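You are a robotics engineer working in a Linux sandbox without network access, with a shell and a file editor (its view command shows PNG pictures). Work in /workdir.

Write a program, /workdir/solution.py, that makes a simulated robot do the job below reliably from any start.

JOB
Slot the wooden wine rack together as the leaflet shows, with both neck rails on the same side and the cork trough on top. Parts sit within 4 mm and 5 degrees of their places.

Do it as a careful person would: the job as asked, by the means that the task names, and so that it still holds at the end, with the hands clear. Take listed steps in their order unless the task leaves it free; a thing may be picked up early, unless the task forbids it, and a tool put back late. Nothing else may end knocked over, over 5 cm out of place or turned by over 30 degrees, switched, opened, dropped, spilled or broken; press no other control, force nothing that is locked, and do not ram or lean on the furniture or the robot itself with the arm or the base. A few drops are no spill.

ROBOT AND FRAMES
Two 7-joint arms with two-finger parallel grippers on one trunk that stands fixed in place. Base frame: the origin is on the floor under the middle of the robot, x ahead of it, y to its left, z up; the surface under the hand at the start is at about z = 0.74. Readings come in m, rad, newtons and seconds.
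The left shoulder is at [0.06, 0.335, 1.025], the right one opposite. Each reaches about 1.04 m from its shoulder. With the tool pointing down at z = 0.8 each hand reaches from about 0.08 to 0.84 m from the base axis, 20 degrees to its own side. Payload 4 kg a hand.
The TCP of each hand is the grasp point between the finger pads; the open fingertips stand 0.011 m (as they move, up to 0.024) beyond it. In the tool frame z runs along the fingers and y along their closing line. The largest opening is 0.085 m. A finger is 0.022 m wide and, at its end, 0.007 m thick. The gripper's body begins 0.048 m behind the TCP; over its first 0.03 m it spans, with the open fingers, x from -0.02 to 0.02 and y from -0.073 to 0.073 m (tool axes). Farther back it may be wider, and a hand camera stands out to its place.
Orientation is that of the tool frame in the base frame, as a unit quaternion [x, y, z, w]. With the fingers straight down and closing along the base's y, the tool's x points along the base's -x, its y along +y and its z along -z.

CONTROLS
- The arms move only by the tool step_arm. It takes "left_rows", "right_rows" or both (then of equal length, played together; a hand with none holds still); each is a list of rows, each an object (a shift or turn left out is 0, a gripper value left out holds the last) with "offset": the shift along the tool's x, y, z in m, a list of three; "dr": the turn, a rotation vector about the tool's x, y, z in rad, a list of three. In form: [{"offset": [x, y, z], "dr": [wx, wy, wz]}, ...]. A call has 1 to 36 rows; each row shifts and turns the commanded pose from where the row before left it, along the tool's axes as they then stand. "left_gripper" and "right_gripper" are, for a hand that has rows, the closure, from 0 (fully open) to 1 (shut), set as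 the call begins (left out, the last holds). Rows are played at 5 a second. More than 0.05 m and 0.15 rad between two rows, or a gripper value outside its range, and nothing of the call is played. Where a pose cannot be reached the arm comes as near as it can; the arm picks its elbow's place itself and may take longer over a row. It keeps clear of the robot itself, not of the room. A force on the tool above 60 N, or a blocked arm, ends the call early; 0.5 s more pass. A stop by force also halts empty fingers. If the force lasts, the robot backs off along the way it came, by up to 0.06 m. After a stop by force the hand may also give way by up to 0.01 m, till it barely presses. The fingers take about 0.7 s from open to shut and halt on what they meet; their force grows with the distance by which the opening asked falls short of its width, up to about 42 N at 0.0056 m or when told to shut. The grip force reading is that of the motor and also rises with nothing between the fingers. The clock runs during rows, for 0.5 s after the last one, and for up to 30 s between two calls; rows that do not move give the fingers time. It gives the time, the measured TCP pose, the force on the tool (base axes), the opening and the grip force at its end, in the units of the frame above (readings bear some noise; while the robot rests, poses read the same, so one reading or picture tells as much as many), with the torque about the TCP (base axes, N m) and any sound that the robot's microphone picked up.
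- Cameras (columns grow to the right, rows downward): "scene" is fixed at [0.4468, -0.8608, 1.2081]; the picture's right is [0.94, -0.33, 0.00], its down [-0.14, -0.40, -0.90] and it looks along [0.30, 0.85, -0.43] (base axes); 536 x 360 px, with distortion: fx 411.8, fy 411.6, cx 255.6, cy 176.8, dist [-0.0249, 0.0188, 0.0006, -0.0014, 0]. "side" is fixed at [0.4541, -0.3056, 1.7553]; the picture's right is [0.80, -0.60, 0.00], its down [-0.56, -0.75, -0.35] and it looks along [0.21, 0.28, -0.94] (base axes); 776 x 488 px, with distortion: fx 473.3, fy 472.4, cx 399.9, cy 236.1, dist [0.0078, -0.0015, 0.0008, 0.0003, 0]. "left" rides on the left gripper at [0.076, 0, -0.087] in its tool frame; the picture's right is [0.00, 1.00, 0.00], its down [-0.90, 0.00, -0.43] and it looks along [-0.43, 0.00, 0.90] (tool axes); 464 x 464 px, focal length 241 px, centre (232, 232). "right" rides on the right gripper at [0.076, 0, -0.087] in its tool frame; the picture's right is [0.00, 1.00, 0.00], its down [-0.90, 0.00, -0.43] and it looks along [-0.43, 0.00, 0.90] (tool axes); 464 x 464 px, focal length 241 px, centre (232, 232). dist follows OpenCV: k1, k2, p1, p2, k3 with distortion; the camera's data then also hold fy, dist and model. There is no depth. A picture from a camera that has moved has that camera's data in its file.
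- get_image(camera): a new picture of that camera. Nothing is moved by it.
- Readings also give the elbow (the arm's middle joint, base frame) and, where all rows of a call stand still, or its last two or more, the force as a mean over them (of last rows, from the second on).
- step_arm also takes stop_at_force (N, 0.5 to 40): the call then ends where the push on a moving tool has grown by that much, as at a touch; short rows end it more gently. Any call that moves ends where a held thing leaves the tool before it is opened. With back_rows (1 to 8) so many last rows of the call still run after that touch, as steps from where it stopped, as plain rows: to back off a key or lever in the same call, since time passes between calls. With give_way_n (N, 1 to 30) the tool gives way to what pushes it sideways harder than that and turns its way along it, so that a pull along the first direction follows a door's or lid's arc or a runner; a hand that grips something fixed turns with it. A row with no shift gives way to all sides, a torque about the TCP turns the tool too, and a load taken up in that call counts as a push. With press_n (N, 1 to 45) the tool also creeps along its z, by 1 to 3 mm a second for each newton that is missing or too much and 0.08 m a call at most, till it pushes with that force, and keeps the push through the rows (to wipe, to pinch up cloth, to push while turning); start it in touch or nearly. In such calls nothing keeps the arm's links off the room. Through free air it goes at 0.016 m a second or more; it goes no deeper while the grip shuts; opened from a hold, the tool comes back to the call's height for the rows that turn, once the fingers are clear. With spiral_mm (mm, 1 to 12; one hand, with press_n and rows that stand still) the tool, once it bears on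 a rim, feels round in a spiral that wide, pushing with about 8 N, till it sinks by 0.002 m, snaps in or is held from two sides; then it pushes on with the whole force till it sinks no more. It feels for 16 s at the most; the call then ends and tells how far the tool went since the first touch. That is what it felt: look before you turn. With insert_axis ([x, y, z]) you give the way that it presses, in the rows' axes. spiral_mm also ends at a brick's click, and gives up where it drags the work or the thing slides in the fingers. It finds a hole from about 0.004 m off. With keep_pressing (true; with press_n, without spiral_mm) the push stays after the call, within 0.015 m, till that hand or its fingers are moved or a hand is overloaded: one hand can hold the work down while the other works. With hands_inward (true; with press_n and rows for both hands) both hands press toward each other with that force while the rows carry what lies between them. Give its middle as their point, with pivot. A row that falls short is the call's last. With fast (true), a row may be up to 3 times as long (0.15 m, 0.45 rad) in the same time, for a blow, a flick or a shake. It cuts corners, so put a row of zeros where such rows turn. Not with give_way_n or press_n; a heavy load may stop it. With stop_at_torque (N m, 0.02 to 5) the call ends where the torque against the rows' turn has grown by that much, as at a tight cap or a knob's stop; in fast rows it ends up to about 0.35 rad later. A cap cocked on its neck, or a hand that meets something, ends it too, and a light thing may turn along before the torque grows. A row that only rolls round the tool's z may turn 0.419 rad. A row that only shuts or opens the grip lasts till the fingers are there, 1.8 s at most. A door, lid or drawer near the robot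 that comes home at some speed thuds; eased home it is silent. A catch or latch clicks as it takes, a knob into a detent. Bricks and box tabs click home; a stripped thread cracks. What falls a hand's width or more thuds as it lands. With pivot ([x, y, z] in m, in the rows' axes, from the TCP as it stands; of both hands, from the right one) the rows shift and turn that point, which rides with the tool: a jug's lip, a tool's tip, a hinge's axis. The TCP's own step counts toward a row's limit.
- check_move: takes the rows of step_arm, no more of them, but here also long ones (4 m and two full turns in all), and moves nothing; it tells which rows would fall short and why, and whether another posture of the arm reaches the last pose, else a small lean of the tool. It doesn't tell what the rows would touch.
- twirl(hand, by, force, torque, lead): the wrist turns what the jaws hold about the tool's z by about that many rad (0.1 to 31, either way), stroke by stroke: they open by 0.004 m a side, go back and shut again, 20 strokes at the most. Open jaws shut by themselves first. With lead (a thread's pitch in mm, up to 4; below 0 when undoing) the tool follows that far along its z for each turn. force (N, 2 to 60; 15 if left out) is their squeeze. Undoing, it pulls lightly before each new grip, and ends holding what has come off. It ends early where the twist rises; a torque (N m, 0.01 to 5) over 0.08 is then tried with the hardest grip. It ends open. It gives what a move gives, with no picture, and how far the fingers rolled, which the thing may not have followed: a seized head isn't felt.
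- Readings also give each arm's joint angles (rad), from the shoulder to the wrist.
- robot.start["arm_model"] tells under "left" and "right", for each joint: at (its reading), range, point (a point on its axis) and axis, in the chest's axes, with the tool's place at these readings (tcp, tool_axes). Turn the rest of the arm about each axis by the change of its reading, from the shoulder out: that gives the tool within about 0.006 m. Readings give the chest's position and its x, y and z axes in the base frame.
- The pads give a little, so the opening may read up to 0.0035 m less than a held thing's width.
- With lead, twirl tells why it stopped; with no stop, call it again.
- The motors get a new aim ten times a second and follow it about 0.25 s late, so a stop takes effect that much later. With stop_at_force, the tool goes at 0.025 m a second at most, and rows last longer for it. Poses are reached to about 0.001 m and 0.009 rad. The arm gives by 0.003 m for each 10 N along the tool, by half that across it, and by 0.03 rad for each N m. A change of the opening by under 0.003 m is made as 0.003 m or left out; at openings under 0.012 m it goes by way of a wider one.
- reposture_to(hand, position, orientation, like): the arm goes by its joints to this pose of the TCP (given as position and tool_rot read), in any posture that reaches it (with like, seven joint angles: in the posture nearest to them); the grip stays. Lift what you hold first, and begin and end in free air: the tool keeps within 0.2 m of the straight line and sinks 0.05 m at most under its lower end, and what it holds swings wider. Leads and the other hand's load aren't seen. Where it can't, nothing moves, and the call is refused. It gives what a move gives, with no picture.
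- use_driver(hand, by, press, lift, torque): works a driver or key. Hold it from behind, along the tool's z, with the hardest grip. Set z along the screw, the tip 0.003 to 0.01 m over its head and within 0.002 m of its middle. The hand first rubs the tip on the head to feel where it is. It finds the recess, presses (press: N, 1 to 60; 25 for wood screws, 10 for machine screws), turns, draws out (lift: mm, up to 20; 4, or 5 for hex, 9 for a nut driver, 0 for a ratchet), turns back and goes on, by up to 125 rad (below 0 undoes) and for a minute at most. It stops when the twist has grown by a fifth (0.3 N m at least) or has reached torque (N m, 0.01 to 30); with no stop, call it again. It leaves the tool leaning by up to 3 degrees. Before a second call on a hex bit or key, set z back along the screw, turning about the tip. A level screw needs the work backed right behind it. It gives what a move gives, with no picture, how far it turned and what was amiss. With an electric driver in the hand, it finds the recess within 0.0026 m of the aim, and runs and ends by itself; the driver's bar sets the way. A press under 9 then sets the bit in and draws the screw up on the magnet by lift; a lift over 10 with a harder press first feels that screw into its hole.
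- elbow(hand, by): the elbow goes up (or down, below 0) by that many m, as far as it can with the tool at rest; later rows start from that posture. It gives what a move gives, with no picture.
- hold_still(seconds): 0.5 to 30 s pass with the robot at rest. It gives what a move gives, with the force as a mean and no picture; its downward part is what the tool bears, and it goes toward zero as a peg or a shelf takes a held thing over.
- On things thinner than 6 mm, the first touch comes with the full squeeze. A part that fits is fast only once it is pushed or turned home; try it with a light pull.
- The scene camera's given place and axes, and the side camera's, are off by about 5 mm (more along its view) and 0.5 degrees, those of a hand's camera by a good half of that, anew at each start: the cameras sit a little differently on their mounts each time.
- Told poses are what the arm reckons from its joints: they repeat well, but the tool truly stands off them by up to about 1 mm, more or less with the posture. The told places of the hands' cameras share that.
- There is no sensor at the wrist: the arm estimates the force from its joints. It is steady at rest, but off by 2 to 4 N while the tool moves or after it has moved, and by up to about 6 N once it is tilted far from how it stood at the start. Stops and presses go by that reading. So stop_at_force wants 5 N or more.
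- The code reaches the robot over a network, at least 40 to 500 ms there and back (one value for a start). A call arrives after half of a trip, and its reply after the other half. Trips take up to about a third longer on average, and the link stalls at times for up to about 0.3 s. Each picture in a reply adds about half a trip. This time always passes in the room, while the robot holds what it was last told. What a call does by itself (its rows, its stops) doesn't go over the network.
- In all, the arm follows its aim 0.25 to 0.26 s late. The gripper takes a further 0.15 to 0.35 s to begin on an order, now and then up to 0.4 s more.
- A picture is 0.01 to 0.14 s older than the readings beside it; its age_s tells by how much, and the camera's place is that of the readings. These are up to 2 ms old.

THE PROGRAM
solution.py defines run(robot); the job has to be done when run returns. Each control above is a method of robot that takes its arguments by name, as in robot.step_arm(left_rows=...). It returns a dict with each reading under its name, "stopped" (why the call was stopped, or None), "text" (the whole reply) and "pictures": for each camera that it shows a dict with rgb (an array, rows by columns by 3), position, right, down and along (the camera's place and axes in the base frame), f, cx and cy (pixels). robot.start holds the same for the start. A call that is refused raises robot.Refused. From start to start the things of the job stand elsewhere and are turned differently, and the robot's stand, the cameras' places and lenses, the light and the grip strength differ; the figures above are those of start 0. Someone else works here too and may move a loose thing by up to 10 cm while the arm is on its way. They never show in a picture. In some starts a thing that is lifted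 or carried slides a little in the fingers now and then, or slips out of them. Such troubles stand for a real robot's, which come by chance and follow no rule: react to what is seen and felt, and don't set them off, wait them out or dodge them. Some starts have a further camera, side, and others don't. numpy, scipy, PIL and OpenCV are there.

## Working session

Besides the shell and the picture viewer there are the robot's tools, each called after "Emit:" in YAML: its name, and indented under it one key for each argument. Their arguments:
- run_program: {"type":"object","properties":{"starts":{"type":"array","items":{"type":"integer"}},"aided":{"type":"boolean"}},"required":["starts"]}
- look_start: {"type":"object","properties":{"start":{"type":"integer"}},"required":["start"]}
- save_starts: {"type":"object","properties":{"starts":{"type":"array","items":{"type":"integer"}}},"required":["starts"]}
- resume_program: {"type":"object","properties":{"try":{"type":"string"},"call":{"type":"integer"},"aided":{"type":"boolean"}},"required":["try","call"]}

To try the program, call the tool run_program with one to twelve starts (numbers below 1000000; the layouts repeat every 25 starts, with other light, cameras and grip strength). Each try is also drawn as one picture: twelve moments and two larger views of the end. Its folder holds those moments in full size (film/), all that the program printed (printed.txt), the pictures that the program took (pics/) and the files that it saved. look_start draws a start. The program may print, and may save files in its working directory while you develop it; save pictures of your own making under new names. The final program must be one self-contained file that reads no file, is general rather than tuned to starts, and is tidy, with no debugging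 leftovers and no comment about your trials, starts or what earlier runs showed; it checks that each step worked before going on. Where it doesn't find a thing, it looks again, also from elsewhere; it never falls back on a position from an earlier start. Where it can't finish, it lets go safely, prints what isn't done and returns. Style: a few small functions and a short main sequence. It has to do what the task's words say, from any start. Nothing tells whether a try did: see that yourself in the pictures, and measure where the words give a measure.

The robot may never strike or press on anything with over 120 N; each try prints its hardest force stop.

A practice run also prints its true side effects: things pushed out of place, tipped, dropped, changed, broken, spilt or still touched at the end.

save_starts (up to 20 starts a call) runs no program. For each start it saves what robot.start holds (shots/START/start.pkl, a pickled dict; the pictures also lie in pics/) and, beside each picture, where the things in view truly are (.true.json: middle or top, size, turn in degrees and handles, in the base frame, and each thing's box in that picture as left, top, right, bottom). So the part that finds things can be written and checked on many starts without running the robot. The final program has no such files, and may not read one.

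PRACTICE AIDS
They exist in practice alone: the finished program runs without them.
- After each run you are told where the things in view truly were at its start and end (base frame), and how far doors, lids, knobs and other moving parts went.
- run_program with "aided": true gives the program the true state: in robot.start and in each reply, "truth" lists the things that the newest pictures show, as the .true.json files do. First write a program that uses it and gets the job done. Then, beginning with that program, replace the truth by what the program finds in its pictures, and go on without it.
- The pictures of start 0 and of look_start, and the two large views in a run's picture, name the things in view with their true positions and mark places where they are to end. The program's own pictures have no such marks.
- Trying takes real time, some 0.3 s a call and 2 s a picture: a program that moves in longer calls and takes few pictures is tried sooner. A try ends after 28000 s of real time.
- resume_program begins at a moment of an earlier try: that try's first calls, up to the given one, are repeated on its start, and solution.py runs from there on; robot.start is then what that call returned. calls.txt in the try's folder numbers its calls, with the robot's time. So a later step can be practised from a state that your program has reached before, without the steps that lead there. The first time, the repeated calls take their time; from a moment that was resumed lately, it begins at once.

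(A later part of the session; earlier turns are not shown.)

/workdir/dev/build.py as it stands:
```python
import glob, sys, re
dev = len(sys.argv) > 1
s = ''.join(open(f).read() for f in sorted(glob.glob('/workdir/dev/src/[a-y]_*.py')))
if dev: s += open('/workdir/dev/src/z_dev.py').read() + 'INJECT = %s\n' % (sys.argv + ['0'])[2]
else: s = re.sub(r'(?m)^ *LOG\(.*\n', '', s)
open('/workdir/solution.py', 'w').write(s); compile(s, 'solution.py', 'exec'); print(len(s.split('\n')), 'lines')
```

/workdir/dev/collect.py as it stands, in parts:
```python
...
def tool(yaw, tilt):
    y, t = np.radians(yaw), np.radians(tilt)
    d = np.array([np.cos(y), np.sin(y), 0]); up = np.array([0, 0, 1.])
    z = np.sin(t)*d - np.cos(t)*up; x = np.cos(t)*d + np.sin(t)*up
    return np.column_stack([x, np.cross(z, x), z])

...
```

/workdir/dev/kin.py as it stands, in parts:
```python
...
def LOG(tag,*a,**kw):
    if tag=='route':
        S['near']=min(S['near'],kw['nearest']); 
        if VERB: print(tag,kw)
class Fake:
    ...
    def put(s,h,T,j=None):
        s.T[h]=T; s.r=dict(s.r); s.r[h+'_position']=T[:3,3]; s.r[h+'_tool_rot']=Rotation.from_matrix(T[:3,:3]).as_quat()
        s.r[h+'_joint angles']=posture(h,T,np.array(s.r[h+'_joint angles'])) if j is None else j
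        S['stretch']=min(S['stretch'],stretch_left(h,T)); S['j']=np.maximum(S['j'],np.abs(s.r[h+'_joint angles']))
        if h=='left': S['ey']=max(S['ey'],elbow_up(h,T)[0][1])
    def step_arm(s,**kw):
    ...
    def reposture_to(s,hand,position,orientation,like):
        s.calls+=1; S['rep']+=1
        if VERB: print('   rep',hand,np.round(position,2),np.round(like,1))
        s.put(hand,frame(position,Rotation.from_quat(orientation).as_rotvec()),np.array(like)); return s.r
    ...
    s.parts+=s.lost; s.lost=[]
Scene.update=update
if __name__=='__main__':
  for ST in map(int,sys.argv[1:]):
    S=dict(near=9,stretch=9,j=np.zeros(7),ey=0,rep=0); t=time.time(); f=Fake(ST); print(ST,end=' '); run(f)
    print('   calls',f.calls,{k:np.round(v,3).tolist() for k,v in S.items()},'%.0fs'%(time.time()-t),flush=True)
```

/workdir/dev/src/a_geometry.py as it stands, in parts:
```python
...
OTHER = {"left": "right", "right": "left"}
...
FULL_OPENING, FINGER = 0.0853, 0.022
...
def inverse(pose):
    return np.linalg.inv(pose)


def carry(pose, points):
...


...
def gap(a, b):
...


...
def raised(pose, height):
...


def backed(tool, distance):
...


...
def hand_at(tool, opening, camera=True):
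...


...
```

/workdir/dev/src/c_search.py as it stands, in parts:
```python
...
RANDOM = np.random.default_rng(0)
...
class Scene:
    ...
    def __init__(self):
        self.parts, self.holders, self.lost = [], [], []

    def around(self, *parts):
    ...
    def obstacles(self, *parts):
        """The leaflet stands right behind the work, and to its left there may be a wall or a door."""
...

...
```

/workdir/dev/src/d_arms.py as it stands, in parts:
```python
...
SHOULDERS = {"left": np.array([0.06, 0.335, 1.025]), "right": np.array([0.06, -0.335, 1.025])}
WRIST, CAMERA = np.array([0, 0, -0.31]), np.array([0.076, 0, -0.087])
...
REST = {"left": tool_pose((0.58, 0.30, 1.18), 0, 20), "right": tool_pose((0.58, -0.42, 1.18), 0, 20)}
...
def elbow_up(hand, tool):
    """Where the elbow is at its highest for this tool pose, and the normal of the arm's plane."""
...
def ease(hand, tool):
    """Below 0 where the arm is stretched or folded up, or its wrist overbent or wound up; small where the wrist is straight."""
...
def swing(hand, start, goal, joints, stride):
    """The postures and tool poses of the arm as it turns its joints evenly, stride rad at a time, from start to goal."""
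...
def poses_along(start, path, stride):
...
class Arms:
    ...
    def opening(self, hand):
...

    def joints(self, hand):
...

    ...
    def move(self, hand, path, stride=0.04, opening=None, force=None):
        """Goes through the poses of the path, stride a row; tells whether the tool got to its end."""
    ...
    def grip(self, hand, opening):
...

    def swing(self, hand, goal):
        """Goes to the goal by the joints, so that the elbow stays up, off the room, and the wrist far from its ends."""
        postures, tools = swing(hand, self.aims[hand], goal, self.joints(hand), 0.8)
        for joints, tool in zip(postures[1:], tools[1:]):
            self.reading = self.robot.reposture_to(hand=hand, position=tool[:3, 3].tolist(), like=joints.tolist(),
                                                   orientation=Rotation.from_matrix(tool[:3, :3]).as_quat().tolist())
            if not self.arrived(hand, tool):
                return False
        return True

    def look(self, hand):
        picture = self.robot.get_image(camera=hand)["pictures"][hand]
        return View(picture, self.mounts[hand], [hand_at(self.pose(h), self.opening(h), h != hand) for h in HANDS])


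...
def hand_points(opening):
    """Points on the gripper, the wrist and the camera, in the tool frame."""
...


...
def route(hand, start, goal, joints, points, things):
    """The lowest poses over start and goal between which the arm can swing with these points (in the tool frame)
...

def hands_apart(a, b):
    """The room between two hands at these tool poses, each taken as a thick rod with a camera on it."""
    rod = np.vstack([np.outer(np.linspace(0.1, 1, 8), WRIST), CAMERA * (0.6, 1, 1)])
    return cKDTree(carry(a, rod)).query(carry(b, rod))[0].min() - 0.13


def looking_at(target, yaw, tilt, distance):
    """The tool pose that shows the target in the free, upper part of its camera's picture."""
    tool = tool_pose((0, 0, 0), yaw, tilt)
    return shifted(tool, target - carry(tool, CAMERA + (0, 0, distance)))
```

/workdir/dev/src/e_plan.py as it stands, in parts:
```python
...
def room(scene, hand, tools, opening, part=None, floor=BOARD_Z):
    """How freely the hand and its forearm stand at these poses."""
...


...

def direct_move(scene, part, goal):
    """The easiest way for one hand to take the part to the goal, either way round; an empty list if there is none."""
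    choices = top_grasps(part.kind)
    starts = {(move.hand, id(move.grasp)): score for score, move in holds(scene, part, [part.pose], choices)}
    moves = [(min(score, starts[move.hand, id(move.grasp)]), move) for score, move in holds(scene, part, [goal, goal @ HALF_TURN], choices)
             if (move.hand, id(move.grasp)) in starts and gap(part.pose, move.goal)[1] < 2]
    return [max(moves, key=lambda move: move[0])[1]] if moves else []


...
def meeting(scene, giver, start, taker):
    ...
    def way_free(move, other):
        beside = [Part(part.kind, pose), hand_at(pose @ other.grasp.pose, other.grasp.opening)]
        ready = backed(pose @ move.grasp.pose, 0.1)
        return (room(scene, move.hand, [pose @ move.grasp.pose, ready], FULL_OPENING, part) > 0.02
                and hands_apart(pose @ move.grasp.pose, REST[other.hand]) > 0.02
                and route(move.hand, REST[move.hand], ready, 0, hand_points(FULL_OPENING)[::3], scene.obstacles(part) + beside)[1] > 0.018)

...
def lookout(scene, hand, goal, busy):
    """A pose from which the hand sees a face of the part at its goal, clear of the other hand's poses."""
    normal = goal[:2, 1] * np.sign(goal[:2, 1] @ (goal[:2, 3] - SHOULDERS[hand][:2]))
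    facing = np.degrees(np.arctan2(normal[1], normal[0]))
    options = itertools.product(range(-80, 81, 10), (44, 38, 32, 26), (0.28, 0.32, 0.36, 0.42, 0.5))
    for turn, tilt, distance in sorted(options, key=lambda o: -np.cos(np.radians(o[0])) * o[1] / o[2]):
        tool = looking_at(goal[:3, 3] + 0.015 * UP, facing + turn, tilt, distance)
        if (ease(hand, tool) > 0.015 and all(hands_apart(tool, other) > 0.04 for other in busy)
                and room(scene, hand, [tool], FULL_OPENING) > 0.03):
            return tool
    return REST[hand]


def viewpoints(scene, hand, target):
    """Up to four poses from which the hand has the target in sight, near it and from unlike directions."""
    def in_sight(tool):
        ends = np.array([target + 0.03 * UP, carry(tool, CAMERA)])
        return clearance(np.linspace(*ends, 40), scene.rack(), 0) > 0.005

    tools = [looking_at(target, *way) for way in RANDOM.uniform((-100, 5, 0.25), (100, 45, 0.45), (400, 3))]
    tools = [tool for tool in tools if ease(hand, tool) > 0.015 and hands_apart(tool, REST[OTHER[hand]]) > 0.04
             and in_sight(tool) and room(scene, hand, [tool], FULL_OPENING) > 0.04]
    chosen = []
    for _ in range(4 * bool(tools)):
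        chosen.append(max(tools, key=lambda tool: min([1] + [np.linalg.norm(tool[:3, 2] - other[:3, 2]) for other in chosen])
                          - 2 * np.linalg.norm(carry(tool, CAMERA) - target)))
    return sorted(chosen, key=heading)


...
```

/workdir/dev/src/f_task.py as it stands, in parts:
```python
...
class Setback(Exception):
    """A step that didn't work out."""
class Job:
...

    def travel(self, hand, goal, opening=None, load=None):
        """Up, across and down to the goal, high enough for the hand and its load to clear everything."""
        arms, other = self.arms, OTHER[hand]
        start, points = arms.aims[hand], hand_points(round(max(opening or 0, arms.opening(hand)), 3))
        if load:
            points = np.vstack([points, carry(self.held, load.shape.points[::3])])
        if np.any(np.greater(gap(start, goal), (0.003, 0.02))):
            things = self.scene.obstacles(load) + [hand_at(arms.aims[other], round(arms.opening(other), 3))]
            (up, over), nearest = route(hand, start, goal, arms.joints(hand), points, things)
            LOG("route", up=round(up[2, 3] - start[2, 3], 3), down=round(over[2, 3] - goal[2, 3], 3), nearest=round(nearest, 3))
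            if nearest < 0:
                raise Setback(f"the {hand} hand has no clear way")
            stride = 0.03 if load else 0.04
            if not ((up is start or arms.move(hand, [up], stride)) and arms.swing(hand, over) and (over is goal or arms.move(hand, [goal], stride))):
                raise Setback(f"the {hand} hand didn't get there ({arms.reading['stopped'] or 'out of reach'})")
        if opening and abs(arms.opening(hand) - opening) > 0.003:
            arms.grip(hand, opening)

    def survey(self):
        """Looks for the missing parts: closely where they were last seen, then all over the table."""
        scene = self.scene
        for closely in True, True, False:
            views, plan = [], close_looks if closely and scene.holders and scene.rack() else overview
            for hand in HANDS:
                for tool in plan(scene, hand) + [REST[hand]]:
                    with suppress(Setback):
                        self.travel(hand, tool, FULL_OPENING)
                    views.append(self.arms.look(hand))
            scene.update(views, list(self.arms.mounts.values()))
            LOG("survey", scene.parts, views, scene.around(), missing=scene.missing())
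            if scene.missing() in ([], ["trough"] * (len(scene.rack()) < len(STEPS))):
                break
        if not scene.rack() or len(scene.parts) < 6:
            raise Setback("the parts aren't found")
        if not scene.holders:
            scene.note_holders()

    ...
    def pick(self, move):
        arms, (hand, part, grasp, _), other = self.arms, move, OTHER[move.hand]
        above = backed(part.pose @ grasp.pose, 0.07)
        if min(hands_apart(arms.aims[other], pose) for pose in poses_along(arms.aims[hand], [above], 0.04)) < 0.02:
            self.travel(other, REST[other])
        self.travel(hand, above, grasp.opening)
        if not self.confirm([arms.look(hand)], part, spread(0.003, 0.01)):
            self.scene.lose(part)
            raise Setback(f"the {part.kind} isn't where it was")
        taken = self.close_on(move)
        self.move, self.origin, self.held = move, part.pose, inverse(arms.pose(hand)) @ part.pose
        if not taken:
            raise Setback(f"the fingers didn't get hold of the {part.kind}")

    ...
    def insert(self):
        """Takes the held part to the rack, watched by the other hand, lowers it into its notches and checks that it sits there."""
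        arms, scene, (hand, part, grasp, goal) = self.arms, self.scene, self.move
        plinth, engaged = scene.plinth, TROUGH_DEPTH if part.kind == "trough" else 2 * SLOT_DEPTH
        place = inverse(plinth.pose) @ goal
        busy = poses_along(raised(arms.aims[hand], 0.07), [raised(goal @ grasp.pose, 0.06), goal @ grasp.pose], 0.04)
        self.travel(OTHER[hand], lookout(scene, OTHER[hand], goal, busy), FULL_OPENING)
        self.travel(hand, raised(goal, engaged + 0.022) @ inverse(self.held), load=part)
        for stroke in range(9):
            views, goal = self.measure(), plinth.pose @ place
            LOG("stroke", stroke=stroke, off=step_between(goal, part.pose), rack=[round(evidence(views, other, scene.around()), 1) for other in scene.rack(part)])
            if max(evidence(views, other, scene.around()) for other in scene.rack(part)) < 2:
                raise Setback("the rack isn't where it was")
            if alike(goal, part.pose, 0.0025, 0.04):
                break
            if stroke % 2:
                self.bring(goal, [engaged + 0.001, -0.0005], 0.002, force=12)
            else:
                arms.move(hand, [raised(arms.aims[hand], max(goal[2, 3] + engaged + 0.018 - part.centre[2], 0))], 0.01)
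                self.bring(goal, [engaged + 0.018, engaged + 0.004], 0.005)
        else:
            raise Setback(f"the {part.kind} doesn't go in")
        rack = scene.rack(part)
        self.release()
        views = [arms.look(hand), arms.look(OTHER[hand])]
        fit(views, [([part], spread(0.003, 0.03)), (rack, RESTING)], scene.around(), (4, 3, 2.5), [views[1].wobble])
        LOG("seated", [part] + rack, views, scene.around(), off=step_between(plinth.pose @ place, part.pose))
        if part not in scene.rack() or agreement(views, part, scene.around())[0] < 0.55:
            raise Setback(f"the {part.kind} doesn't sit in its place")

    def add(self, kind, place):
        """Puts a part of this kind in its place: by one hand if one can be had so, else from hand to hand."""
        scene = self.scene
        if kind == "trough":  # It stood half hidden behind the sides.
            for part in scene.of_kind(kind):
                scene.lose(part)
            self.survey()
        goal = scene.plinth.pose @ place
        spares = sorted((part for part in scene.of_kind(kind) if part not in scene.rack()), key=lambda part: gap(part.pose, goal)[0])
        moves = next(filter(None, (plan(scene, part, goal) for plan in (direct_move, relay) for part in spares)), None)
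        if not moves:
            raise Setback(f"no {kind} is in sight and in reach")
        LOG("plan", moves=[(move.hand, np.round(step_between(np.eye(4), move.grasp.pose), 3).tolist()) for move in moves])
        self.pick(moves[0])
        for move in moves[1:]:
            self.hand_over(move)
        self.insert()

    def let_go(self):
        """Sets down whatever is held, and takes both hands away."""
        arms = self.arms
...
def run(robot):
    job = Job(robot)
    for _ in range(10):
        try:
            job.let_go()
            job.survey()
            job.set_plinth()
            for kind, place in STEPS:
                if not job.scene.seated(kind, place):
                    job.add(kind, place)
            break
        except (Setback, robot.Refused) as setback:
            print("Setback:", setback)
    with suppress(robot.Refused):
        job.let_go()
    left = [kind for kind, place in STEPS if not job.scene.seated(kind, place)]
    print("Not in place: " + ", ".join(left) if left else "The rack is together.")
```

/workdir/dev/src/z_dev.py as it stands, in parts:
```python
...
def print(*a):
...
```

```bash
cd /workdir; cp -r dev/src dev/src_old4; python3 - <<'E'
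def sub(p, *pairs):
    s=open(p).read()
    for a,b in pairs:
        assert s.count(a)==1,(p,a,s.count(a))
        s=s.replace(a,b)
    open(p,'w').write(s)
s=open('dev/src/d_arms.py').read()
old=s[s.index("def hands_apart"):s.index("def looking_at")]
sub('dev/src/d_arms.py',(old,'''def arm_line(hand, tool):
    """Points along the arm, from the shoulder to the gripper and on to its camera."""
    corners = np.array([SHOULDERS[hand], elbow_up(hand, tool)[0], *carry(tool, [WRIST, 0.1 * WRIST, CAMERA * (0.6, 1, 1)])])
    return np.linspace(corners[:-1], corners[1:], 10).reshape(-1, 3)


def arms_apart(hand, tools, other_tools):
    """The least room between this arm and the other one, each at any of its tool poses."""
    own, other = (np.vstack([arm_line(*way) for way in itertools.product([side], poses)])
                  for side, poses in ((hand, tools), (OTHER[hand], other_tools)))
    return cKDTree(own).query(other)[0].min() - 0.13


'''),
('''            self.reading = self.robot.reposture_to(hand=hand, position=tool[:3, 3].tolist(), like=joints.tolist(),
                                                   orientation=Rotation.from_matrix(tool[:3, :3]).as_quat().tolist())
''','''            with suppress(self.robot.Refused):
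                self.reading = self.robot.reposture_to(hand=hand, position=tool[:3, 3].tolist(), like=joints.tolist(),
                                                       orientation=Rotation.from_matrix(tool[:3, :3]).as_quat().tolist())
'''),
('''    def look(self, hand):''','''    def sweep(self, hand, goal):
        """Tool poses that span the hand's way to the goal."""
        start = self.aims[hand]
        return [start, *swing(hand, raised(start, max(goal[2, 3] - start[2, 3], 0)), goal, self.joints(hand), 0.1)[1]]

    def look(self, hand):'''))
sub('dev/src/e_plan.py',
("and hands_apart(pose @ move.grasp.pose, REST[other.hand]) > 0.02","and arms_apart(move.hand, [pose @ move.grasp.pose], [REST[other.hand]]) > 0.02"),
("""        if (ease(hand, tool) > 0.015 and all(hands_apart(tool, other) > 0.04 for other in busy)
                and room(scene, hand, [tool], FULL_OPENING) > 0.03):
""","""        if ease(hand, tool) > 0.015 and arms_apart(hand, [tool], busy) > 0.04 and room(scene, hand, [tool], FULL_OPENING) > 0.03:
"""),
("hands_apart(tool, REST[OTHER[hand]]) > 0.04","arms_apart(hand, [tool], [REST[OTHER[hand]]]) > 0.04"),
('''def direct_move(scene, part, goal):
    """The easiest way for one hand to take the part to the goal, either way round; an empty list if there is none."""
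''','''def direct_move(scene, part, goal):
    """The easiest way for one hand to take the part to the goal, either way round; an empty list if there is none.
    The more setbacks there have been in a row, the more the choice is left to chance."""
'''),
("    return [max(moves, key=lambda move: move[0])[1]] if moves else []",
 "    return [max(moves, key=lambda move: move[0] + RANDOM.normal(0, 0.003 * max(scene.setbacks - 1, 0)))[1]] if moves else []"))
sub('dev/src/c_search.py',("        self.parts, self.holders, self.lost = [], [], []\n","        self.parts, self.holders, self.lost, self.setbacks = [], [], [], 0\n"))
s=open('dev/src/f_task.py').read()
old=s[s.index("    def travel("):s.index("    def survey(")]
sub('dev/src/f_task.py',(old,'''    def travel(self, hand, goal, opening=None, load=None):
        """Up, across and down to the goal, high enough for the hand and its load to clear everything."""
        arms, other = self.arms, OTHER[hand]
        start, points = arms.aims[hand], hand_points(round(max(opening or 0, arms.opening(hand)), 3))
        if load:
            points = np.vstack([points, carry(self.held, load.shape.points[::3])])
        if np.any(np.greater(gap(start, goal), (0.003, 0.02))):
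            other_idle = self.move is None or self.move.hand == hand
            if other_idle and goal is not REST[hand] and arms_apart(hand, arms.sweep(hand, goal), [arms.aims[other]]) < 0.02:
                LOG("make way")
                self.travel(other, REST[other])
            things = self.scene.obstacles(load) + [hand_at(arms.aims[other], round(arms.opening(other), 3))]
            (up, over), nearest = route(hand, start, goal, arms.joints(hand), points, things)
            LOG("route", up=round(up[2, 3] - start[2, 3], 3), down=round(over[2, 3] - goal[2, 3], 3), nearest=round(nearest, 3))
            if nearest < 0:
                raise Setback(f"the {hand} hand has no clear way")
            stride = 0.03 if load else 0.04
            if not ((up is start or arms.move(hand, [up], stride)) and arms.swing(hand, over) and (over is goal or arms.move(hand, [goal], stride))):
                raise Setback(f"the {hand} hand didn't get there ({arms.reading['stopped'] or 'out of reach'})")
        if opening and abs(arms.opening(hand) - opening) > 0.003:
            arms.grip(hand, opening)

'''),
('''        arms, (hand, part, grasp, _), other = self.arms, move, OTHER[move.hand]
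        above = backed(part.pose @ grasp.pose, 0.07)
        if min(hands_apart(arms.aims[other], pose) for pose in poses_along(arms.aims[hand], [above], 0.04)) < 0.02:
            self.travel(other, REST[other])
        self.travel(hand, above, grasp.opening)
''','''        arms, (hand, part, grasp, _) = self.arms, move
        self.travel(hand, backed(part.pose @ grasp.pose, 0.07), grasp.opening)
'''),
('''        busy = poses_along(raised(arms.aims[hand], 0.07), [raised(goal @ grasp.pose, 0.06), goal @ grasp.pose], 0.04)
        self.travel(OTHER[hand], lookout(scene, OTHER[hand], goal, busy), FULL_OPENING)
        self.travel(hand, raised(goal, engaged + 0.022) @ inverse(self.held), load=part)
''','''        hover = raised(goal, engaged + 0.022) @ inverse(self.held)
        with suppress(Setback):
            self.travel(OTHER[hand], lookout(scene, OTHER[hand], goal, arms.sweep(hand, hover) + [goal @ grasp.pose]), FULL_OPENING)
        self.travel(hand, hover, load=part)
'''),
('''        self.insert()

''','''        self.insert()
        scene.setbacks = 0

'''),
('''    for _ in range(10):
''','''    for _ in range(15):
'''),
('''            print("Setback:", setback)
''','''            print("Setback:", setback)
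            job.scene.setbacks += 1
'''))
sub('dev/kin.py',("    if tag=='route':\n","    if tag=='make way': S['mw']=S.get('mw',0)+1\n    if tag=='route':\n"),
("        if h=='left':","        S['arms']=min(S.get('arms',9),arms_apart(h,[T],[s.T[OTHER[h]]]))\n        if h=='left':"),
("Scene.update=update","""Scene.update=update
_lo=lookout
def lookout(sc,h,goal,busy):
    T=_lo(sc,h,goal,busy); S.setdefault('L',[]).append(np.linalg.norm(carry(T,CAMERA)-goal[:3,3])); return T"""),
("{k:np.round(v,3).tolist() for k,v in S.items()}","' '.join('%s=%s'%(k,np.round(v,3 if np.ndim(v)==0 else 2).tolist()) for k,v in S.items() if k not in('j','ey','rep'))"))
E
export OMP_NUM_THREADS=1; (python3 dev/kin.py 1 2 6 8 12 14 22 > /tmp/k1.txt 2>&1 &) ; python3 dev/kin.py 0 7 9 10 17 18 23 > /tmp/k2.txt 2>&1; sleep 15; cat /tmp/k1.txt /tmp/k2.txt
```

```text
1 The rack is together.
   calls 212 near=0.018 stretch=0.016 arms=0.06 L=[0.29, 0.33, 0.29, 0.29, 0.29, 0.29, 0.29, 0.29, 0.4] mw=1 36s
2 The rack is together.
   calls 212 near=0.018 stretch=0.008 arms=0.049 L=[0.29, 0.33, 0.29, 0.29, 0.29, 0.29, 0.29, 0.29, 0.39] mw=1 36s
6 The rack is together.
   calls 212 near=0.019 stretch=0.014 arms=0.057 L=[0.29, 0.33, 0.29, 0.29, 0.29, 0.29, 0.29, 0.29, 0.4] mw=1 35s
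8 The rack is together.
   calls 213 near=0.014 stretch=0.008 arms=0.045 L=[0.29, 0.33, 0.29, 0.29, 0.29, 0.29, 0.29, 0.29, 0.38] mw=1 37s
12 The rack is together.
   calls 211 near=0.018 stretch=0.016 arms=0.064 L=[0.29, 0.33, 0.29, 0.29, 0.29, 0.29, 0.29, 0.29, 0.4] mw=1 35s
14 The rack is together.
   calls 212 near=-0.006 stretch=0.018 arms=0.062 L=[0.29, 0.33, 0.29, 0.29, 0.29, 0.29, 0.29, 0.29, 0.42] mw=1 37s
22 The rack is together.
   calls 217 near=0.018 stretch=0.012 arms=0.043 L=[0.29, 0.33, 0.29, 0.29, 0.29, 0.29, 0.29, 0.29, 0.29] mw=1 36s
0 The rack is together.
   calls 214 near=0.018 stretch=0.011 arms=0.059 L=[0.29, 0.33, 0.29, 0.29, 0.29, 0.29, 0.29, 0.29, 0.33] mw=1 36s
7 The rack is together.
   calls 207 near=0.012 stretch=0.014 arms=0.062 mw=3 L=[0.29, 0.29, 0.29, 0.29, 0.29, 0.29, 0.29, 0.29, 0.29] 35s
9 The rack is together.
   calls 219 near=0.011 stretch=0.001 arms=0.062 L=[0.29, 0.29, 0.29, 0.29, 0.29, 0.29, 0.29, 0.29, 0.29] mw=2 37s
10 The rack is together.
   calls 213 near=0.014 stretch=0.018 arms=0.062 mw=3 L=[0.29, 0.29, 0.29, 0.29, 0.29, 0.29, 0.29, 0.29, 0.29] 36s
17 The rack is together.
   calls 216 near=0.018 stretch=0.004 arms=0.036 L=[0.29, 0.33, 0.29, 0.29, 0.29, 0.29, 0.29, 0.29, 0.39] mw=1 36s
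18 The rack is together.
   calls 213 near=0.019 stretch=0.0 arms=0.058 L=[0.29, 0.33, 0.29, 0.29, 0.29, 0.29, 0.29, 0.29, 0.29] mw=1 38s
23 The rack is together.
   calls 210 near=0.011 stretch=0.007 arms=0.032 L=[0.29, 0.33, 0.29, 0.29, 0.29, 0.29, 0.29, 0.29, 0.37] mw=1 36s
```

```bash
cd /workdir; python3 -c "
import pickle; s=pickle.load(open('shots/0/start.pkl','rb')); print(list(s)); print(s.get('stopped','nokey'))"; V=1 python3 dev/kin.py 14 | grep -n -B8 -A6 "nearest': np.float64(-" | cut -c1-120 | head -50
```

```text
['stopped', 'text', 'time', 'left_position', 'left_tool_rot', 'left_wrist_force', 'left_wrist_torque', 'left_opening', 'left_finger_force', 'left_joint angles', 'left_elbow', 'right_position', 'right_tool_rot', 'right_wrist_force', 'right_wrist_torque', 'right_opening', 'right_finger_force', 'right_joint angles', 'right_elbow', 'chest position', 'chest axes', 'pictures', 'arm_model']
None
```

```bash
cd /workdir; python3 dev/build.py dev
```

```text
1328 lines
```

Emit:
run_program:
  starts: [77,51,34,48]

```text
start 77: the program ran to its end; ended at 569 s after 312 calls; force stops 0; side effects: none; picture: runs/015_start77/film.png
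truly, at the start (base frame, m): rack plinth middle [0.708, 0.009, 0.766], turned -93.0 degrees; neck rail middle [0.688, 0.185, 0.779], turned -3.0 degrees; belly rail middle [0.695, 0.305, 0.779], turned -3.0 degrees; rack side middle [0.668, -0.159, 0.805], turned -3.0 degrees; rack side middle [0.665, -0.207, 0.805], turned -3.0 degrees; neck rail middle [0.692, 0.245, 0.779], turned -3.0 degrees; belly rail middle [0.699, 0.365, 0.779], turned -3.0 degrees; rack side middle [0.662, -0.255, 0.805], turned -3.0 degrees; rack side middle [0.66, -0.303, 0.805], turned -3.0 degrees; cork trough middle [0.656, -0.36, 0.761], turned -3.0 degrees; blue work board middle [0.688, 0.01, 0.752], turned -93.0 degrees; door lever middle [0.339, 0.622, 1.021], turned to -0.0 degrees (shut 0.0, open 40.0)
truly, at the end (base frame, m): rack plinth middle [0.675, 0.011, 0.766], turned -30.0 degrees; neck rail middle [0.718, 0.085, 0.789], turned -30.0 degrees; belly rail middle [0.633, -0.062, 0.789], turned -30.0 degrees; rack side middle [0.762, -0.038, 0.851], turned 60.0 degrees; rack side middle [0.589, 0.061, 0.851], turned 60.0 degrees; neck rail middle [0.718, 0.086, 0.913], turned -30.0 degrees; belly rail middle [0.633, -0.062, 0.913], turned -30.0 degrees; rack side middle [0.762, -0.038, 0.975], turned 60.0 degrees; rack side middle [0.589, 0.062, 0.975], turned 60.0 degrees; cork trough middle [0.676, 0.012, 1.035], turned -30.0 degrees; door lever middle [0.339, 0.622, 1.021], turned to -0.0 degrees (shut 0.0, open 40.0)
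truly, parts that move: door lever turns from 0 (shut) to 40 (open) degrees: -0 at the start, -0 to -0 on the way, -0 at the end
#312 The rack is together.
#312 real 788 cpu 129

start 51: the program ran to its end; ended at 1880 s after 879 calls; force stops 1, the hardest at 60 N; side effects: none; picture: runs/015_start51/film.png
truly, at the start (base frame, m): rack plinth middle [0.757, -0.006, 0.766], turned -89.0 degrees; neck rail middle [0.723, 0.169, 0.779], turned 1.0 degrees; belly rail middle [0.721, 0.289, 0.779], turned 1.0 degrees; rack side middle [0.73, -0.176, 0.805], turned 1.0 degrees; rack side middle [0.731, -0.224, 0.805], turned 1.0 degrees; neck rail middle [0.722, 0.229, 0.779], turned 1.0 degrees; belly rail middle [0.72, 0.349, 0.779], turned 1.0 degrees; rack side middle [0.732, -0.272, 0.805], turned 1.0 degrees; rack side middle [0.733, -0.32, 0.805], turned 1.0 degrees; cork trough middle [0.72, -0.402, 0.761], turned -174.0 degrees; door lever middle [0.389, 0.622, 1.021], turned to -0.0 degrees (shut 0.0, open 40.0)
truly, at the end (base frame, m): rack plinth middle [0.722, 0.122, 0.79], turned 0.0 degrees; neck rail middle [0.721, 0.199, 0.833], turned 0.0 degrees; belly rail middle [0.721, 0.033, 0.793], turned 0.0 degrees; rack side middle [0.678, -0.177, 0.805], turned 1.0 degrees; rack side middle [0.731, -0.224, 0.805], turned 1.0 degrees; neck rail middle [0.722, 0.23, 0.779], turned 1.0 degrees; belly rail middle [0.72, 0.348, 0.779], turned 1.0 degrees; rack side middle [0.732, -0.272, 0.805], turned 1.0 degrees; rack side middle [0.733, -0.32, 0.805], turned 1.0 degrees; cork trough middle [0.721, -0.402, 0.761], turned -174.0 degrees; door lever middle [0.389, 0.622, 1.021], turned to -0.0 degrees (shut 0.0, open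 40.0)
truly, parts that move: door lever turns from 0 (shut) to 40 (open) degrees: -0 at the start, -0 to -0 on the way, -0 at the end
#95 Setback: the neck rail doesn't go in
#129 Setback: the fingers didn't get hold of the neck rail
#156 Setback: the fingers didn't get hold of the neck rail
#186 Setback: the fingers didn't get hold of the neck rail
#215 Setback: the fingers didn't get hold of the neck rail
#243 Setback: the fingers didn't get hold of the neck rail
#271 Setback: the fingers didn't get hold of the neck rail
#342 Setback: the belly rail doesn't sit in its place
#395 Setback: the side doesn't go in
#472 Setback: the side doesn't go in
#548 Setback: the side doesn't go in
#627 Setback: the side doesn't go in
#706 Setback: the side doesn't go in
#742 Setback: the neck rail isn't where it was
#869 Setback: the rack isn't where it was
#879 Not in place: neck rail, side, side, neck rail, belly rail, side, side, trough
#879 real 2558 cpu 583

start 34: the program ran to its end; ended at 3562 s after 1419 calls; force stops 0; side effects: none; picture: runs/015_start34/film.png
truly, at the start (base frame, m): rack plinth middle [0.751, -0.071, 0.766], turned -89.0 degrees; neck rail middle [0.675, 0.077, 0.779], turned 0.0 degrees; belly rail middle [0.675, 0.197, 0.779], turned 0.0 degrees; rack side middle [0.675, -0.268, 0.805], turned 0.0 degrees; rack side middle [0.675, -0.316, 0.805], turned 0.0 degrees; neck rail middle [0.675, 0.137, 0.779], turned 0.0 degrees; belly rail middle [0.675, 0.257, 0.779], turned 0.0 degrees; rack side middle [0.675, -0.364, 0.805], turned 0.0 degrees; rack side middle [0.675, -0.412, 0.805], turned 0.0 degrees; cork trough middle [0.675, -0.469, 0.761], turned 0.0 degrees; blue work board middle [0.685, -0.098, 0.752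], turned -90.0 degrees; door lever middle [0.339, 0.572, 1.021], turned to -0.0 degrees (shut 0.0, open 40.0)
truly, at the end (base frame, m): rack plinth middle [0.668, -0.096, 0.766], turned -29.0 degrees; neck rail middle [0.71, -0.021, 0.789], turned -29.0 degrees; belly rail middle [0.627, -0.169, 0.789], turned -29.0 degrees; rack side middle [0.754, -0.138, 0.857], turned 58.0 degrees; rack side middle [0.58, -0.04, 0.857], turned 58.0 degrees; neck rail middle [0.714, -0.013, 0.913], turned -29.0 degrees; belly rail middle [0.625, -0.157, 0.925], turned -29.0 degrees; rack side middle [0.759, -0.13, 0.981], turned 58.0 degrees; rack side middle [0.584, -0.032, 0.981], turned 58.0 degrees; cork trough middle [0.637, -0.095, 0.867], turned -16.0 degrees; door lever middle [0.339, 0.572, 1.021], turned to -0.0 degrees (shut 0.0, open 40.0)
truly, parts that move: door lever turns from 0 (shut) to 40 (open) degrees: -0 at the start, -0 to -0 on the way, -0 at the end
#43 Setback: the fingers didn't get hold of the plinth
#144 Setback: the belly rail doesn't sit in its place
#196 Setback: the belly rail doesn't go in
#425 Setback: the side doesn't go in
#503 Setback: the side doesn't go in
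#583 Setback: the side doesn't go in
#715 Setback: the trough doesn't sit in its place
#817 Setback: the trough isn't where it was
#955 Setback: the parts aren't found
#1029 Setback: the parts aren't found
#1107 Setback: the parts aren't found
#1185 Setback: the parts aren't found
#1265 Setback: the parts aren't found
#1342 Setback: the parts aren't found
#1419 Setback: the parts aren't found
#1419 Not in place: neck rail, belly rail, side, side, neck rail, belly rail, side, side, trough
#1419 real 6618 cpu 3645

start 48: the program ran to its end; ended at 952 s after 388 calls; force stops 0; side effects: none; picture: runs/015_start48/film.png
truly, at the start (base frame, m): rack plinth middle [0.739, 0.028, 0.766], turned -72.0 degrees; neck rail middle [0.678, 0.203, 0.779], turned 1.0 degrees; belly rail middle [0.675, 0.323, 0.779], turned 1.0 degrees; rack side middle [0.684, -0.142, 0.805], turned 1.0 degrees; rack side middle [0.685, -0.19, 0.805], turned 1.0 degrees; neck rail middle [0.676, 0.263, 0.779], turned 1.0 degrees; belly rail middle [0.674, 0.383, 0.779], turned 1.0 degrees; rack side middle [0.686, -0.238, 0.805], turned 1.0 degrees; rack side middle [0.686, -0.286, 0.805], turned 1.0 degrees; cork trough middle [0.688, -0.343, 0.761], turned 1.0 degrees; door lever middle [0.339, 0.672, 1.021], turned to -0.0 degrees (shut 0.0, open 40.0); blue work board middle [0.691, 0.028, 0.752], turned -89.0 degrees
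truly, at the end (base frame, m): rack plinth middle [0.677, 0.028, 0.766], turned -29.0 degrees; neck rail middle [1.044, 0.358, 0.746], turned -59.0 degrees; belly rail middle [0.635, -0.046, 0.789], turned -29.0 degrees; rack side middle [0.764, -0.021, 0.851], turned 61.0 degrees; rack side middle [0.59, 0.077, 0.851], turned 61.0 degrees; neck rail middle [0.719, 0.102, 0.789], turned -29.0 degrees; belly rail middle [0.674, 0.382, 0.779], turned 1.0 degrees; rack side middle [0.686, -0.239, 0.805], turned 1.0 degrees; rack side middle [0.687, -0.287, 0.805], turned 1.0 degrees; cork trough middle [0.688, -0.344, 0.761], turned 1.0 degrees
truly, parts that move: door lever turns from 0 (shut) to 40 (open) degrees: -0 at the start, -0 to -0 on the way, -0 at the end
#65 Setback: the rack isn't where it was
#128 Setback: the neck rail isn't seen in the hand
#221 Setback: the side isn't where it was
#341 Setback: the left hand didn't get there (out of reach)
#368 Setback: no neck rail is in sight and in reach
#370 Setback: no neck rail is in sight and in reach
#372 Setback: no neck rail is in sight and in reach
#374 Setback: no neck rail is in sight and in reach
#376 Setback: no neck rail is in sight and in reach
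#378 Setback: no neck rail is in sight and in reach
#380 Setback: no neck rail is in sight and in reach
#382 Setback: no neck rail is in sight and in reach
#384 Setback: no neck rail is in sight and in reach
#386 Setback: no neck rail is in sight and in reach
#388 Setback: no neck rail is in sight and in reach
#388 Not in place: neck rail, belly rail, side, side, trough
#388 real 1331 cpu 304
```

```bash
cd /workdir; sed -n '/^#3[0-9] survey/,/^#12[0-9] route/p' runs/015_start51/log.txt | grep -v " route " | cut -c1-235 | awk 'NR<62'
```

```text
#38 survey trough [720.4 -404.8 760.6|6.0 0.0 -0.0] 0.85(2141) belly rail [722.1 297.8 778.0|1.2 0.0 0.1] 0.82(1883) neck rail [724.2 177.5 778.1|1.1 0.0 -0.0] 0.77(1994) neck rail [723.1 237.7 778.1|1.1 0.0 0.1] 0.79(1763) plinth [757
  39 t108 repo l n0 [725.9 101.8 848.8|0.9 -24.6 -179.7] F[1.2, 1.2, -0.1] o85.1 g0 e[0.35, 0.2, 1.3] j[0.3, 0.6, -0.6]
  40 t110 step l n1 [726.2 102.9 849.1|1.1 -24.8 -180.0] F[0.7, 1.0, -1.5] o24.4 g0 e[0.35, 0.21, 1.3] j[0.3, 0.6, -0.6]
#41 confirm plinth [756.4 1.9 764.7|1.1 -0.2 -0.1] 0.92(334)
  42 t111 step l n3 [734.5 101.5 825.6|1.1 -25.4 179.9] F[0.5, 1.5, -1.0] o24.4 g0 e[0.36, 0.2, 1.28] j[0.3, 0.6, -0.6]
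  43 t114 step l n10 [754.4 101.8 785.3|1.0 -25.5 179.9] F[0.3, -0.8, 0.1] o24.4 g0 e[0.39, 0.2, 1.25] j[0.3, 0.5, -0.6]
  44 t115 step l n1 [754.3 101.5 785.6|1.1 -25.1 179.6] F[-0.5, -1.4, -0.7] o12.1 g33 e[0.39, 0.2, 1.25] j[0.3, 0.5, -0.6]
  45 t123 step l n36 [620.7 59.9 789.8|51.0 -24.6 -180.0] F[-1.2, 0.1, -2.2] o12.1 g33 e[0.3, 0.06, 1.24] j[0.1, 0.9, -1.5]
  46 t125 step l n6 [612.0 47.8 789.7|60.2 -24.4 179.7] F[-0.4, 3.2, -3.8] o12.1 g33 e[0.3, 0.05, 1.23] j[0.0, 1.1, -1.7]
  47 t126 step l n4 [612.1 47.6 789.7|60.1 -24.5 179.7] F[-1.6, 4.0, 2.5] o12.1 g33 e[0.3, 0.05, 1.23] j[0.0, 1.1, -1.7]
  48 t128 step l n1 [612.0 47.5 790.1|59.9 -24.4 179.8] F[0.7, 2.0, -1.9] o23.5 g0 e[0.3, 0.05, 1.23] j[0.0, 1.1, -1.7]
  49 t130 step l n5 [597.5 22.5 849.7|60.2 -24.9 179.7] F[0.2, 0.5, -2.5] o23.5 g0 e[0.28, 0.05, 1.25] j[0.0, 1.2, -1.7]
  50 t131 step l n3 [597.8 22.8 899.0|60.2 -25.0 179.8] F[-0.3, 0.7, -1.7] o23.5 g0 e[0.27, 0.06, 1.27] j[0.0, 1.3, -1.7]
#51 confirm plinth [696.2 3.7 764.3|59.9 -0.0 0.0] 0.64(624)
#51 confirm plinth [694.8 4.6 765.4|59.9 -0.0 -0.1] 0.95(629)
#51 plan moves=[('left', [0.002, 0.0, 0.013, 3.094, -0.0, 0.546])]
  52 t135 repo l n0 [654.6 90.8 866.5|28.5 -16.4 -178.4] F[-0.4, 0.1, -0.3] o23.5 g0 e[0.34, 0.18, 1.3] j[0.3, 1.0, -1.1]
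  53 t138 repo l n0 [702.4 177.3 857.0|1.2 -20.0 -179.8] F[-0.7, -0.2, -0.8] o23.5 g0 e[0.35, 0.25, 1.32] j[0.2, 0.7, -0.4]
#54 confirm neck rail [722.9 176.7 778.2|1.1 0.1 0.2] 0.87(197)
  55 t139 step l n3 [709.7 176.0 833.0|1.2 -20.0 -179.8] F[0.1, -0.3, 0.4] o23.5 g0 e[0.36, 0.25, 1.31] j[0.2, 0.6, -0.4]
  56 t142 step l n10 [725.0 176.3 791.2|0.7 -20.0 -179.9] F[1.6, 0.2, 1.7] o23.5 g0 e[0.38, 0.25, 1.28] j[0.2, 0.6, -0.4]
  57 t143 step l n1 [724.5 170.5 791.7|0.8 -20.0 179.5] F[1.5, -4.1, -1.0] o12.1 g33 e[0.38, 0.24, 1.28] j[0.2, 0.6, -0.4]
  58 t146 repo r n0 [633.0 -259.5 1080.6|28.7 -28.0 -169.3] F[0.2, -0.6, -0.5] o85.1 g0 e[0.23, -0.36, 1.41] j[-0.5, 1.1, 0.8]
  59 t148 repo r n0 [651.7 -140.5 996.5|45.9 -41.0 -169.4] F[0.6, 1.2, 0.5] o85.1 g0 e[0.28, -0.34, 1.38] j[-0.9, 0.9, 1.4]
  60 t151 repo r n0 [642.3 -85.6 889.2|59.9 -44.1 -179.9] F[1.1, 1.3, -0.2] o85.1 g0 e[0.33, -0.31, 1.35] j[-1.3, 0.6, 2.0]
  61 t152 step l n3 [724.6 176.7 850.1|0.7 -19.9 -179.9] F[1.3, 0.8, -2.1] o12.1 g33 e[0.36, 0.25, 1.31] j[0.2, 0.7, -0.4]
  62 t155 repo l n0 [735.4 72.0 851.2|-30.7 -20.1 179.4] F[0.3, 0.4, -1.7] o12.1 g33 e[0.38, 0.23, 1.28] j[-0.1, 0.8, 0.3]
  63 t156 step l n2 [735.0 71.9 847.5|-30.7 -20.1 179.4] F[0.2, 0.2, -0.6] o12.1 g33 e[0.38, 0.23, 1.28] j[-0.1, 0.8, 0.3]
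#65 measure neck rail [737.8 78.8 834.2|-30.6 0.1 -0.2] 0.90(110)/0.94(327) plinth [693.6 13.7 764.8|60.0 -0.1 -0.1] 0.60(476)/0.56(716) held=[0.4, 1.1, 0.3, -5.6, 1.1, -2.7]
#65 stroke stroke=0 off=[5.8, -6.4, 46.4, -5.0, 2.6, -9.9] rack=[np.float64(6.0)]
  66 t158 step l n2 [735.1 71.9 847.6|-30.7 -20.1 179.4] F[0.3, 0.2, -0.5] o12.1 g32 e[0.38, 0.23, 1.28] j[-0.1, 0.8, 0.3]
  67 t160 step l n6 [733.1 80.3 829.4|-30.0 -20.1 179.4] F[0.6, 1.8, 0.9] o12.1 g33 e[0.38, 0.23, 1.27] j[-0.1, 0.7, 0.3]
#69 measure neck rail [735.6 87.1 815.5|-30.1 0.1 -0.3] 0.92(111)/0.92(326) plinth [693.5 13.6 764.5|59.9 -0.1 -0.1] 0.54(420)/0.54(717) held=[-0.2, -0.3, -0.7, -2.0, -0.4, -3.6]
#69 stroke stroke=1 off=[-0.3, -0.2, 27.9, -7.4, 2.9, -1.1] rack=[np.float64(6.2)]
  70 t164 step l n16 [733.8 80.1 813.3|-30.1 -20.5 179.9] F[-0.2, 1.4, 1.2] o12.1 g33 e[0.39, 0.23, 1.27] j[-0.1, 0.7, 0.3]stopped in row 16 (left hand): the force on the tool changed by as much as was asked; the commanded pose now lie
#72 measure neck rail [736.7 86.7 799.6|-30.2 0.4 0.1] 0.96(112)/0.91(307) plinth [693.4 13.2 764.1|59.9 -0.1 -0.0] 0.52(388)/0.54(712) held=[0.3, -0.0, 0.2, -1.1, 12.9, -1.7]
#72 stroke stroke=2 off=[0.6, 0.4, 12.3, -0.8, 7.1, -1.4] rack=[np.float64(6.3)]
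  73 t166 step l n4 [734.3 80.2 842.8|-30.3 -20.3 179.9] F[0.5, 0.6, -2.0] o12.1 g33 e[0.38, 0.23, 1.28] j[-0.1, 0.7, 0.3]
  74 t168 step l n5 [733.1 80.3 829.2|-30.5 -21.0 -179.8] F[1.0, 1.0, -0.6] o12.1 g33 e[0.38, 0.23, 1.28] j[-0.1, 0.7, 0.3]
#76 measure neck rail [736.0 86.9 815.3|-30.2 -0.2 0.5] 0.93(112)/0.94(324) plinth [693.3 13.1 764.3|59.9 -0.1 -0.0] 0.52(416)/0.55(712) held=[-0.1, -0.1, -0.3, 2.2, -3.3, 3.3]
#76 stroke stroke=3 off=[0.0, 0.3, 27.8, 5.8, -3.5, -2.4] rack=[np.float64(6.0)]
  77 t172 step l n16 [734.3 79.7 813.3|-30.2 -20.9 179.9] F[0.8, 0.9, 1.3] o12.1 g33 e[0.39, 0.23, 1.27] j[-0.1, 0.7, 0.3]stopped in row 15 (left hand): the force on the tool changed by as much as was asked; the commanded pose now lies
#79 measure neck rail [737.0 86.4 799.8|-30.2 0.3 0.1] 0.94(113)/0.92(305) plinth [693.4 13.1 764.2|59.9 -0.2 -0.0] 0.49(385)/0.52(713) held=[-0.2, 0.1, 0.5, -1.0, 8.2, -2.7]
#79 stroke stroke=4 off=[1.0, 0.3, 12.4, -0.6, 5.1, -0.9] rack=[np.float64(5.4)]
  80 t174 step l n4 [732.7 80.0 842.7|-30.1 -20.7 179.8] F[1.2, 0.7, -1.5] o12.1 g33 e[0.38, 0.23, 1.28] j[-0.1, 0.7, 0.3]
  81 t176 step l n5 [732.8 80.5 828.7|-30.1 -20.8 179.9] F[0.7, 0.1, -0.3] o12.1 g33 e[0.38, 0.23, 1.28] j[-0.1, 0.7, 0.3]
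#83 measure neck rail [735.6 87.3 815.2|-30.2 0.5 0.1] 0.91(113)/0.93(324) plinth [693.4 13.2 764.2|59.9 -0.2 -0.0] 0.55(415)/0.52(714) held=[0.1, 0.1, -0.1, 0.4, 0.9, -0.5]
#83 stroke stroke=5 off=[-0.7, 0.4, 27.7, -1.2, 8.3, -1.1] rack=[np.float64(5.9)]
  84 t180 step l n16 [733.3 80.0 812.9|-30.3 -21.5 -179.8] F[1.7, 1.9, 0.5] o12.1 g33 e[0.39, 0.23, 1.27] j[-0.1, 0.6, 0.3]stopped in row 15 (left hand): the force on the tool changed by as much as was asked; the commanded pose now lie
#86 measure neck rail [736.2 86.6 799.6|-30.2 0.3 0.3] 0.94(113)/0.92(303) plinth [693.2 12.9 764.0|59.8 -0.2 -0.0] 0.55(382)/0.48(712) held=[0.1, -0.2, 0.2, -1.3, 9.0, -0.6]
#86 stroke stroke=6 off=[0.2, 0.5, 12.2, 2.3, 5.5, -1.0] rack=[np.float64(5.2)]
  87 t182 step l n4 [732.7 79.4 842.5|-30.3 -21.2 -179.9] F[0.7, 0.6, -3.6] o12.1 g33 e[0.38, 0.23, 1.28] j[-0.1, 0.7, 0.3]
  88 t183 step l n5 [732.7 80.1 828.7|-30.2 -21.8 179.9] F[0.2, 1.2, -0.5] o12.1 g33 e[0.38, 0.23, 1.28] j[-0.1, 0.7, 0.3]
#90 measure neck rail [735.9 86.6 815.2|-30.1 0.2 -0.0] 0.93(114)/0.93(319) plinth [693.2 12.9 764.2|59.9 -0.2 -0.0] 0.56(415)/0.52(712) held=[0.2, 0.1, -0.1, -1.6, 2.5, 3.0]
#90 stroke stroke=7 off=[-0.1, 0.4, 27.7, -4.3, 2.8, 0.5] rack=[np.float64(6.0)]
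  91 t188 step l n16 [733.0 79.3 812.8|-30.1 -22.1 -179.9] F[0.6, 0.8, 0.6] o12.1 g33 e[0.39, 0.23, 1.27] j[-0.1, 0.6, 0.3]stopped in row 15 (left hand): the force on the tool changed by as much as was asked; the commanded pose now lie
#93 measure neck rail [736.2 86.1 799.5|-30.1 0.3 0.3] 0.96(113)/0.92(301) plinth [693.2 12.8 764.1|59.8 -0.2 0.0] 0.53(384)/0.53(712) held=[-0.2, 0.2, 0.2, 1.7, 7.3, -2.1]
#93 stroke stroke=8 off=[0.4, 0.1, 12.0, 0.2, 4.6, 1.8] rack=[np.float64(6.2)]
  94 t190 step l n5 [731.6 80.0 842.9|-30.2 -21.9 -179.9] F[1.2, 1.0, -2.9] o12.1 g33 e[0.38, 0.24, 1.29] j[-0.1, 0.7, 0.3]
  95 t191 step l n5 [732.5 79.4 828.7|-30.2 -21.9 -179.9] F[-0.5, 1.0, 1.9] o12.1 g33 e[0.38, 0.23, 1.28] j[-0.1, 0.7, 0.3]
PRINT Setback: the neck rail doesn't go in
```

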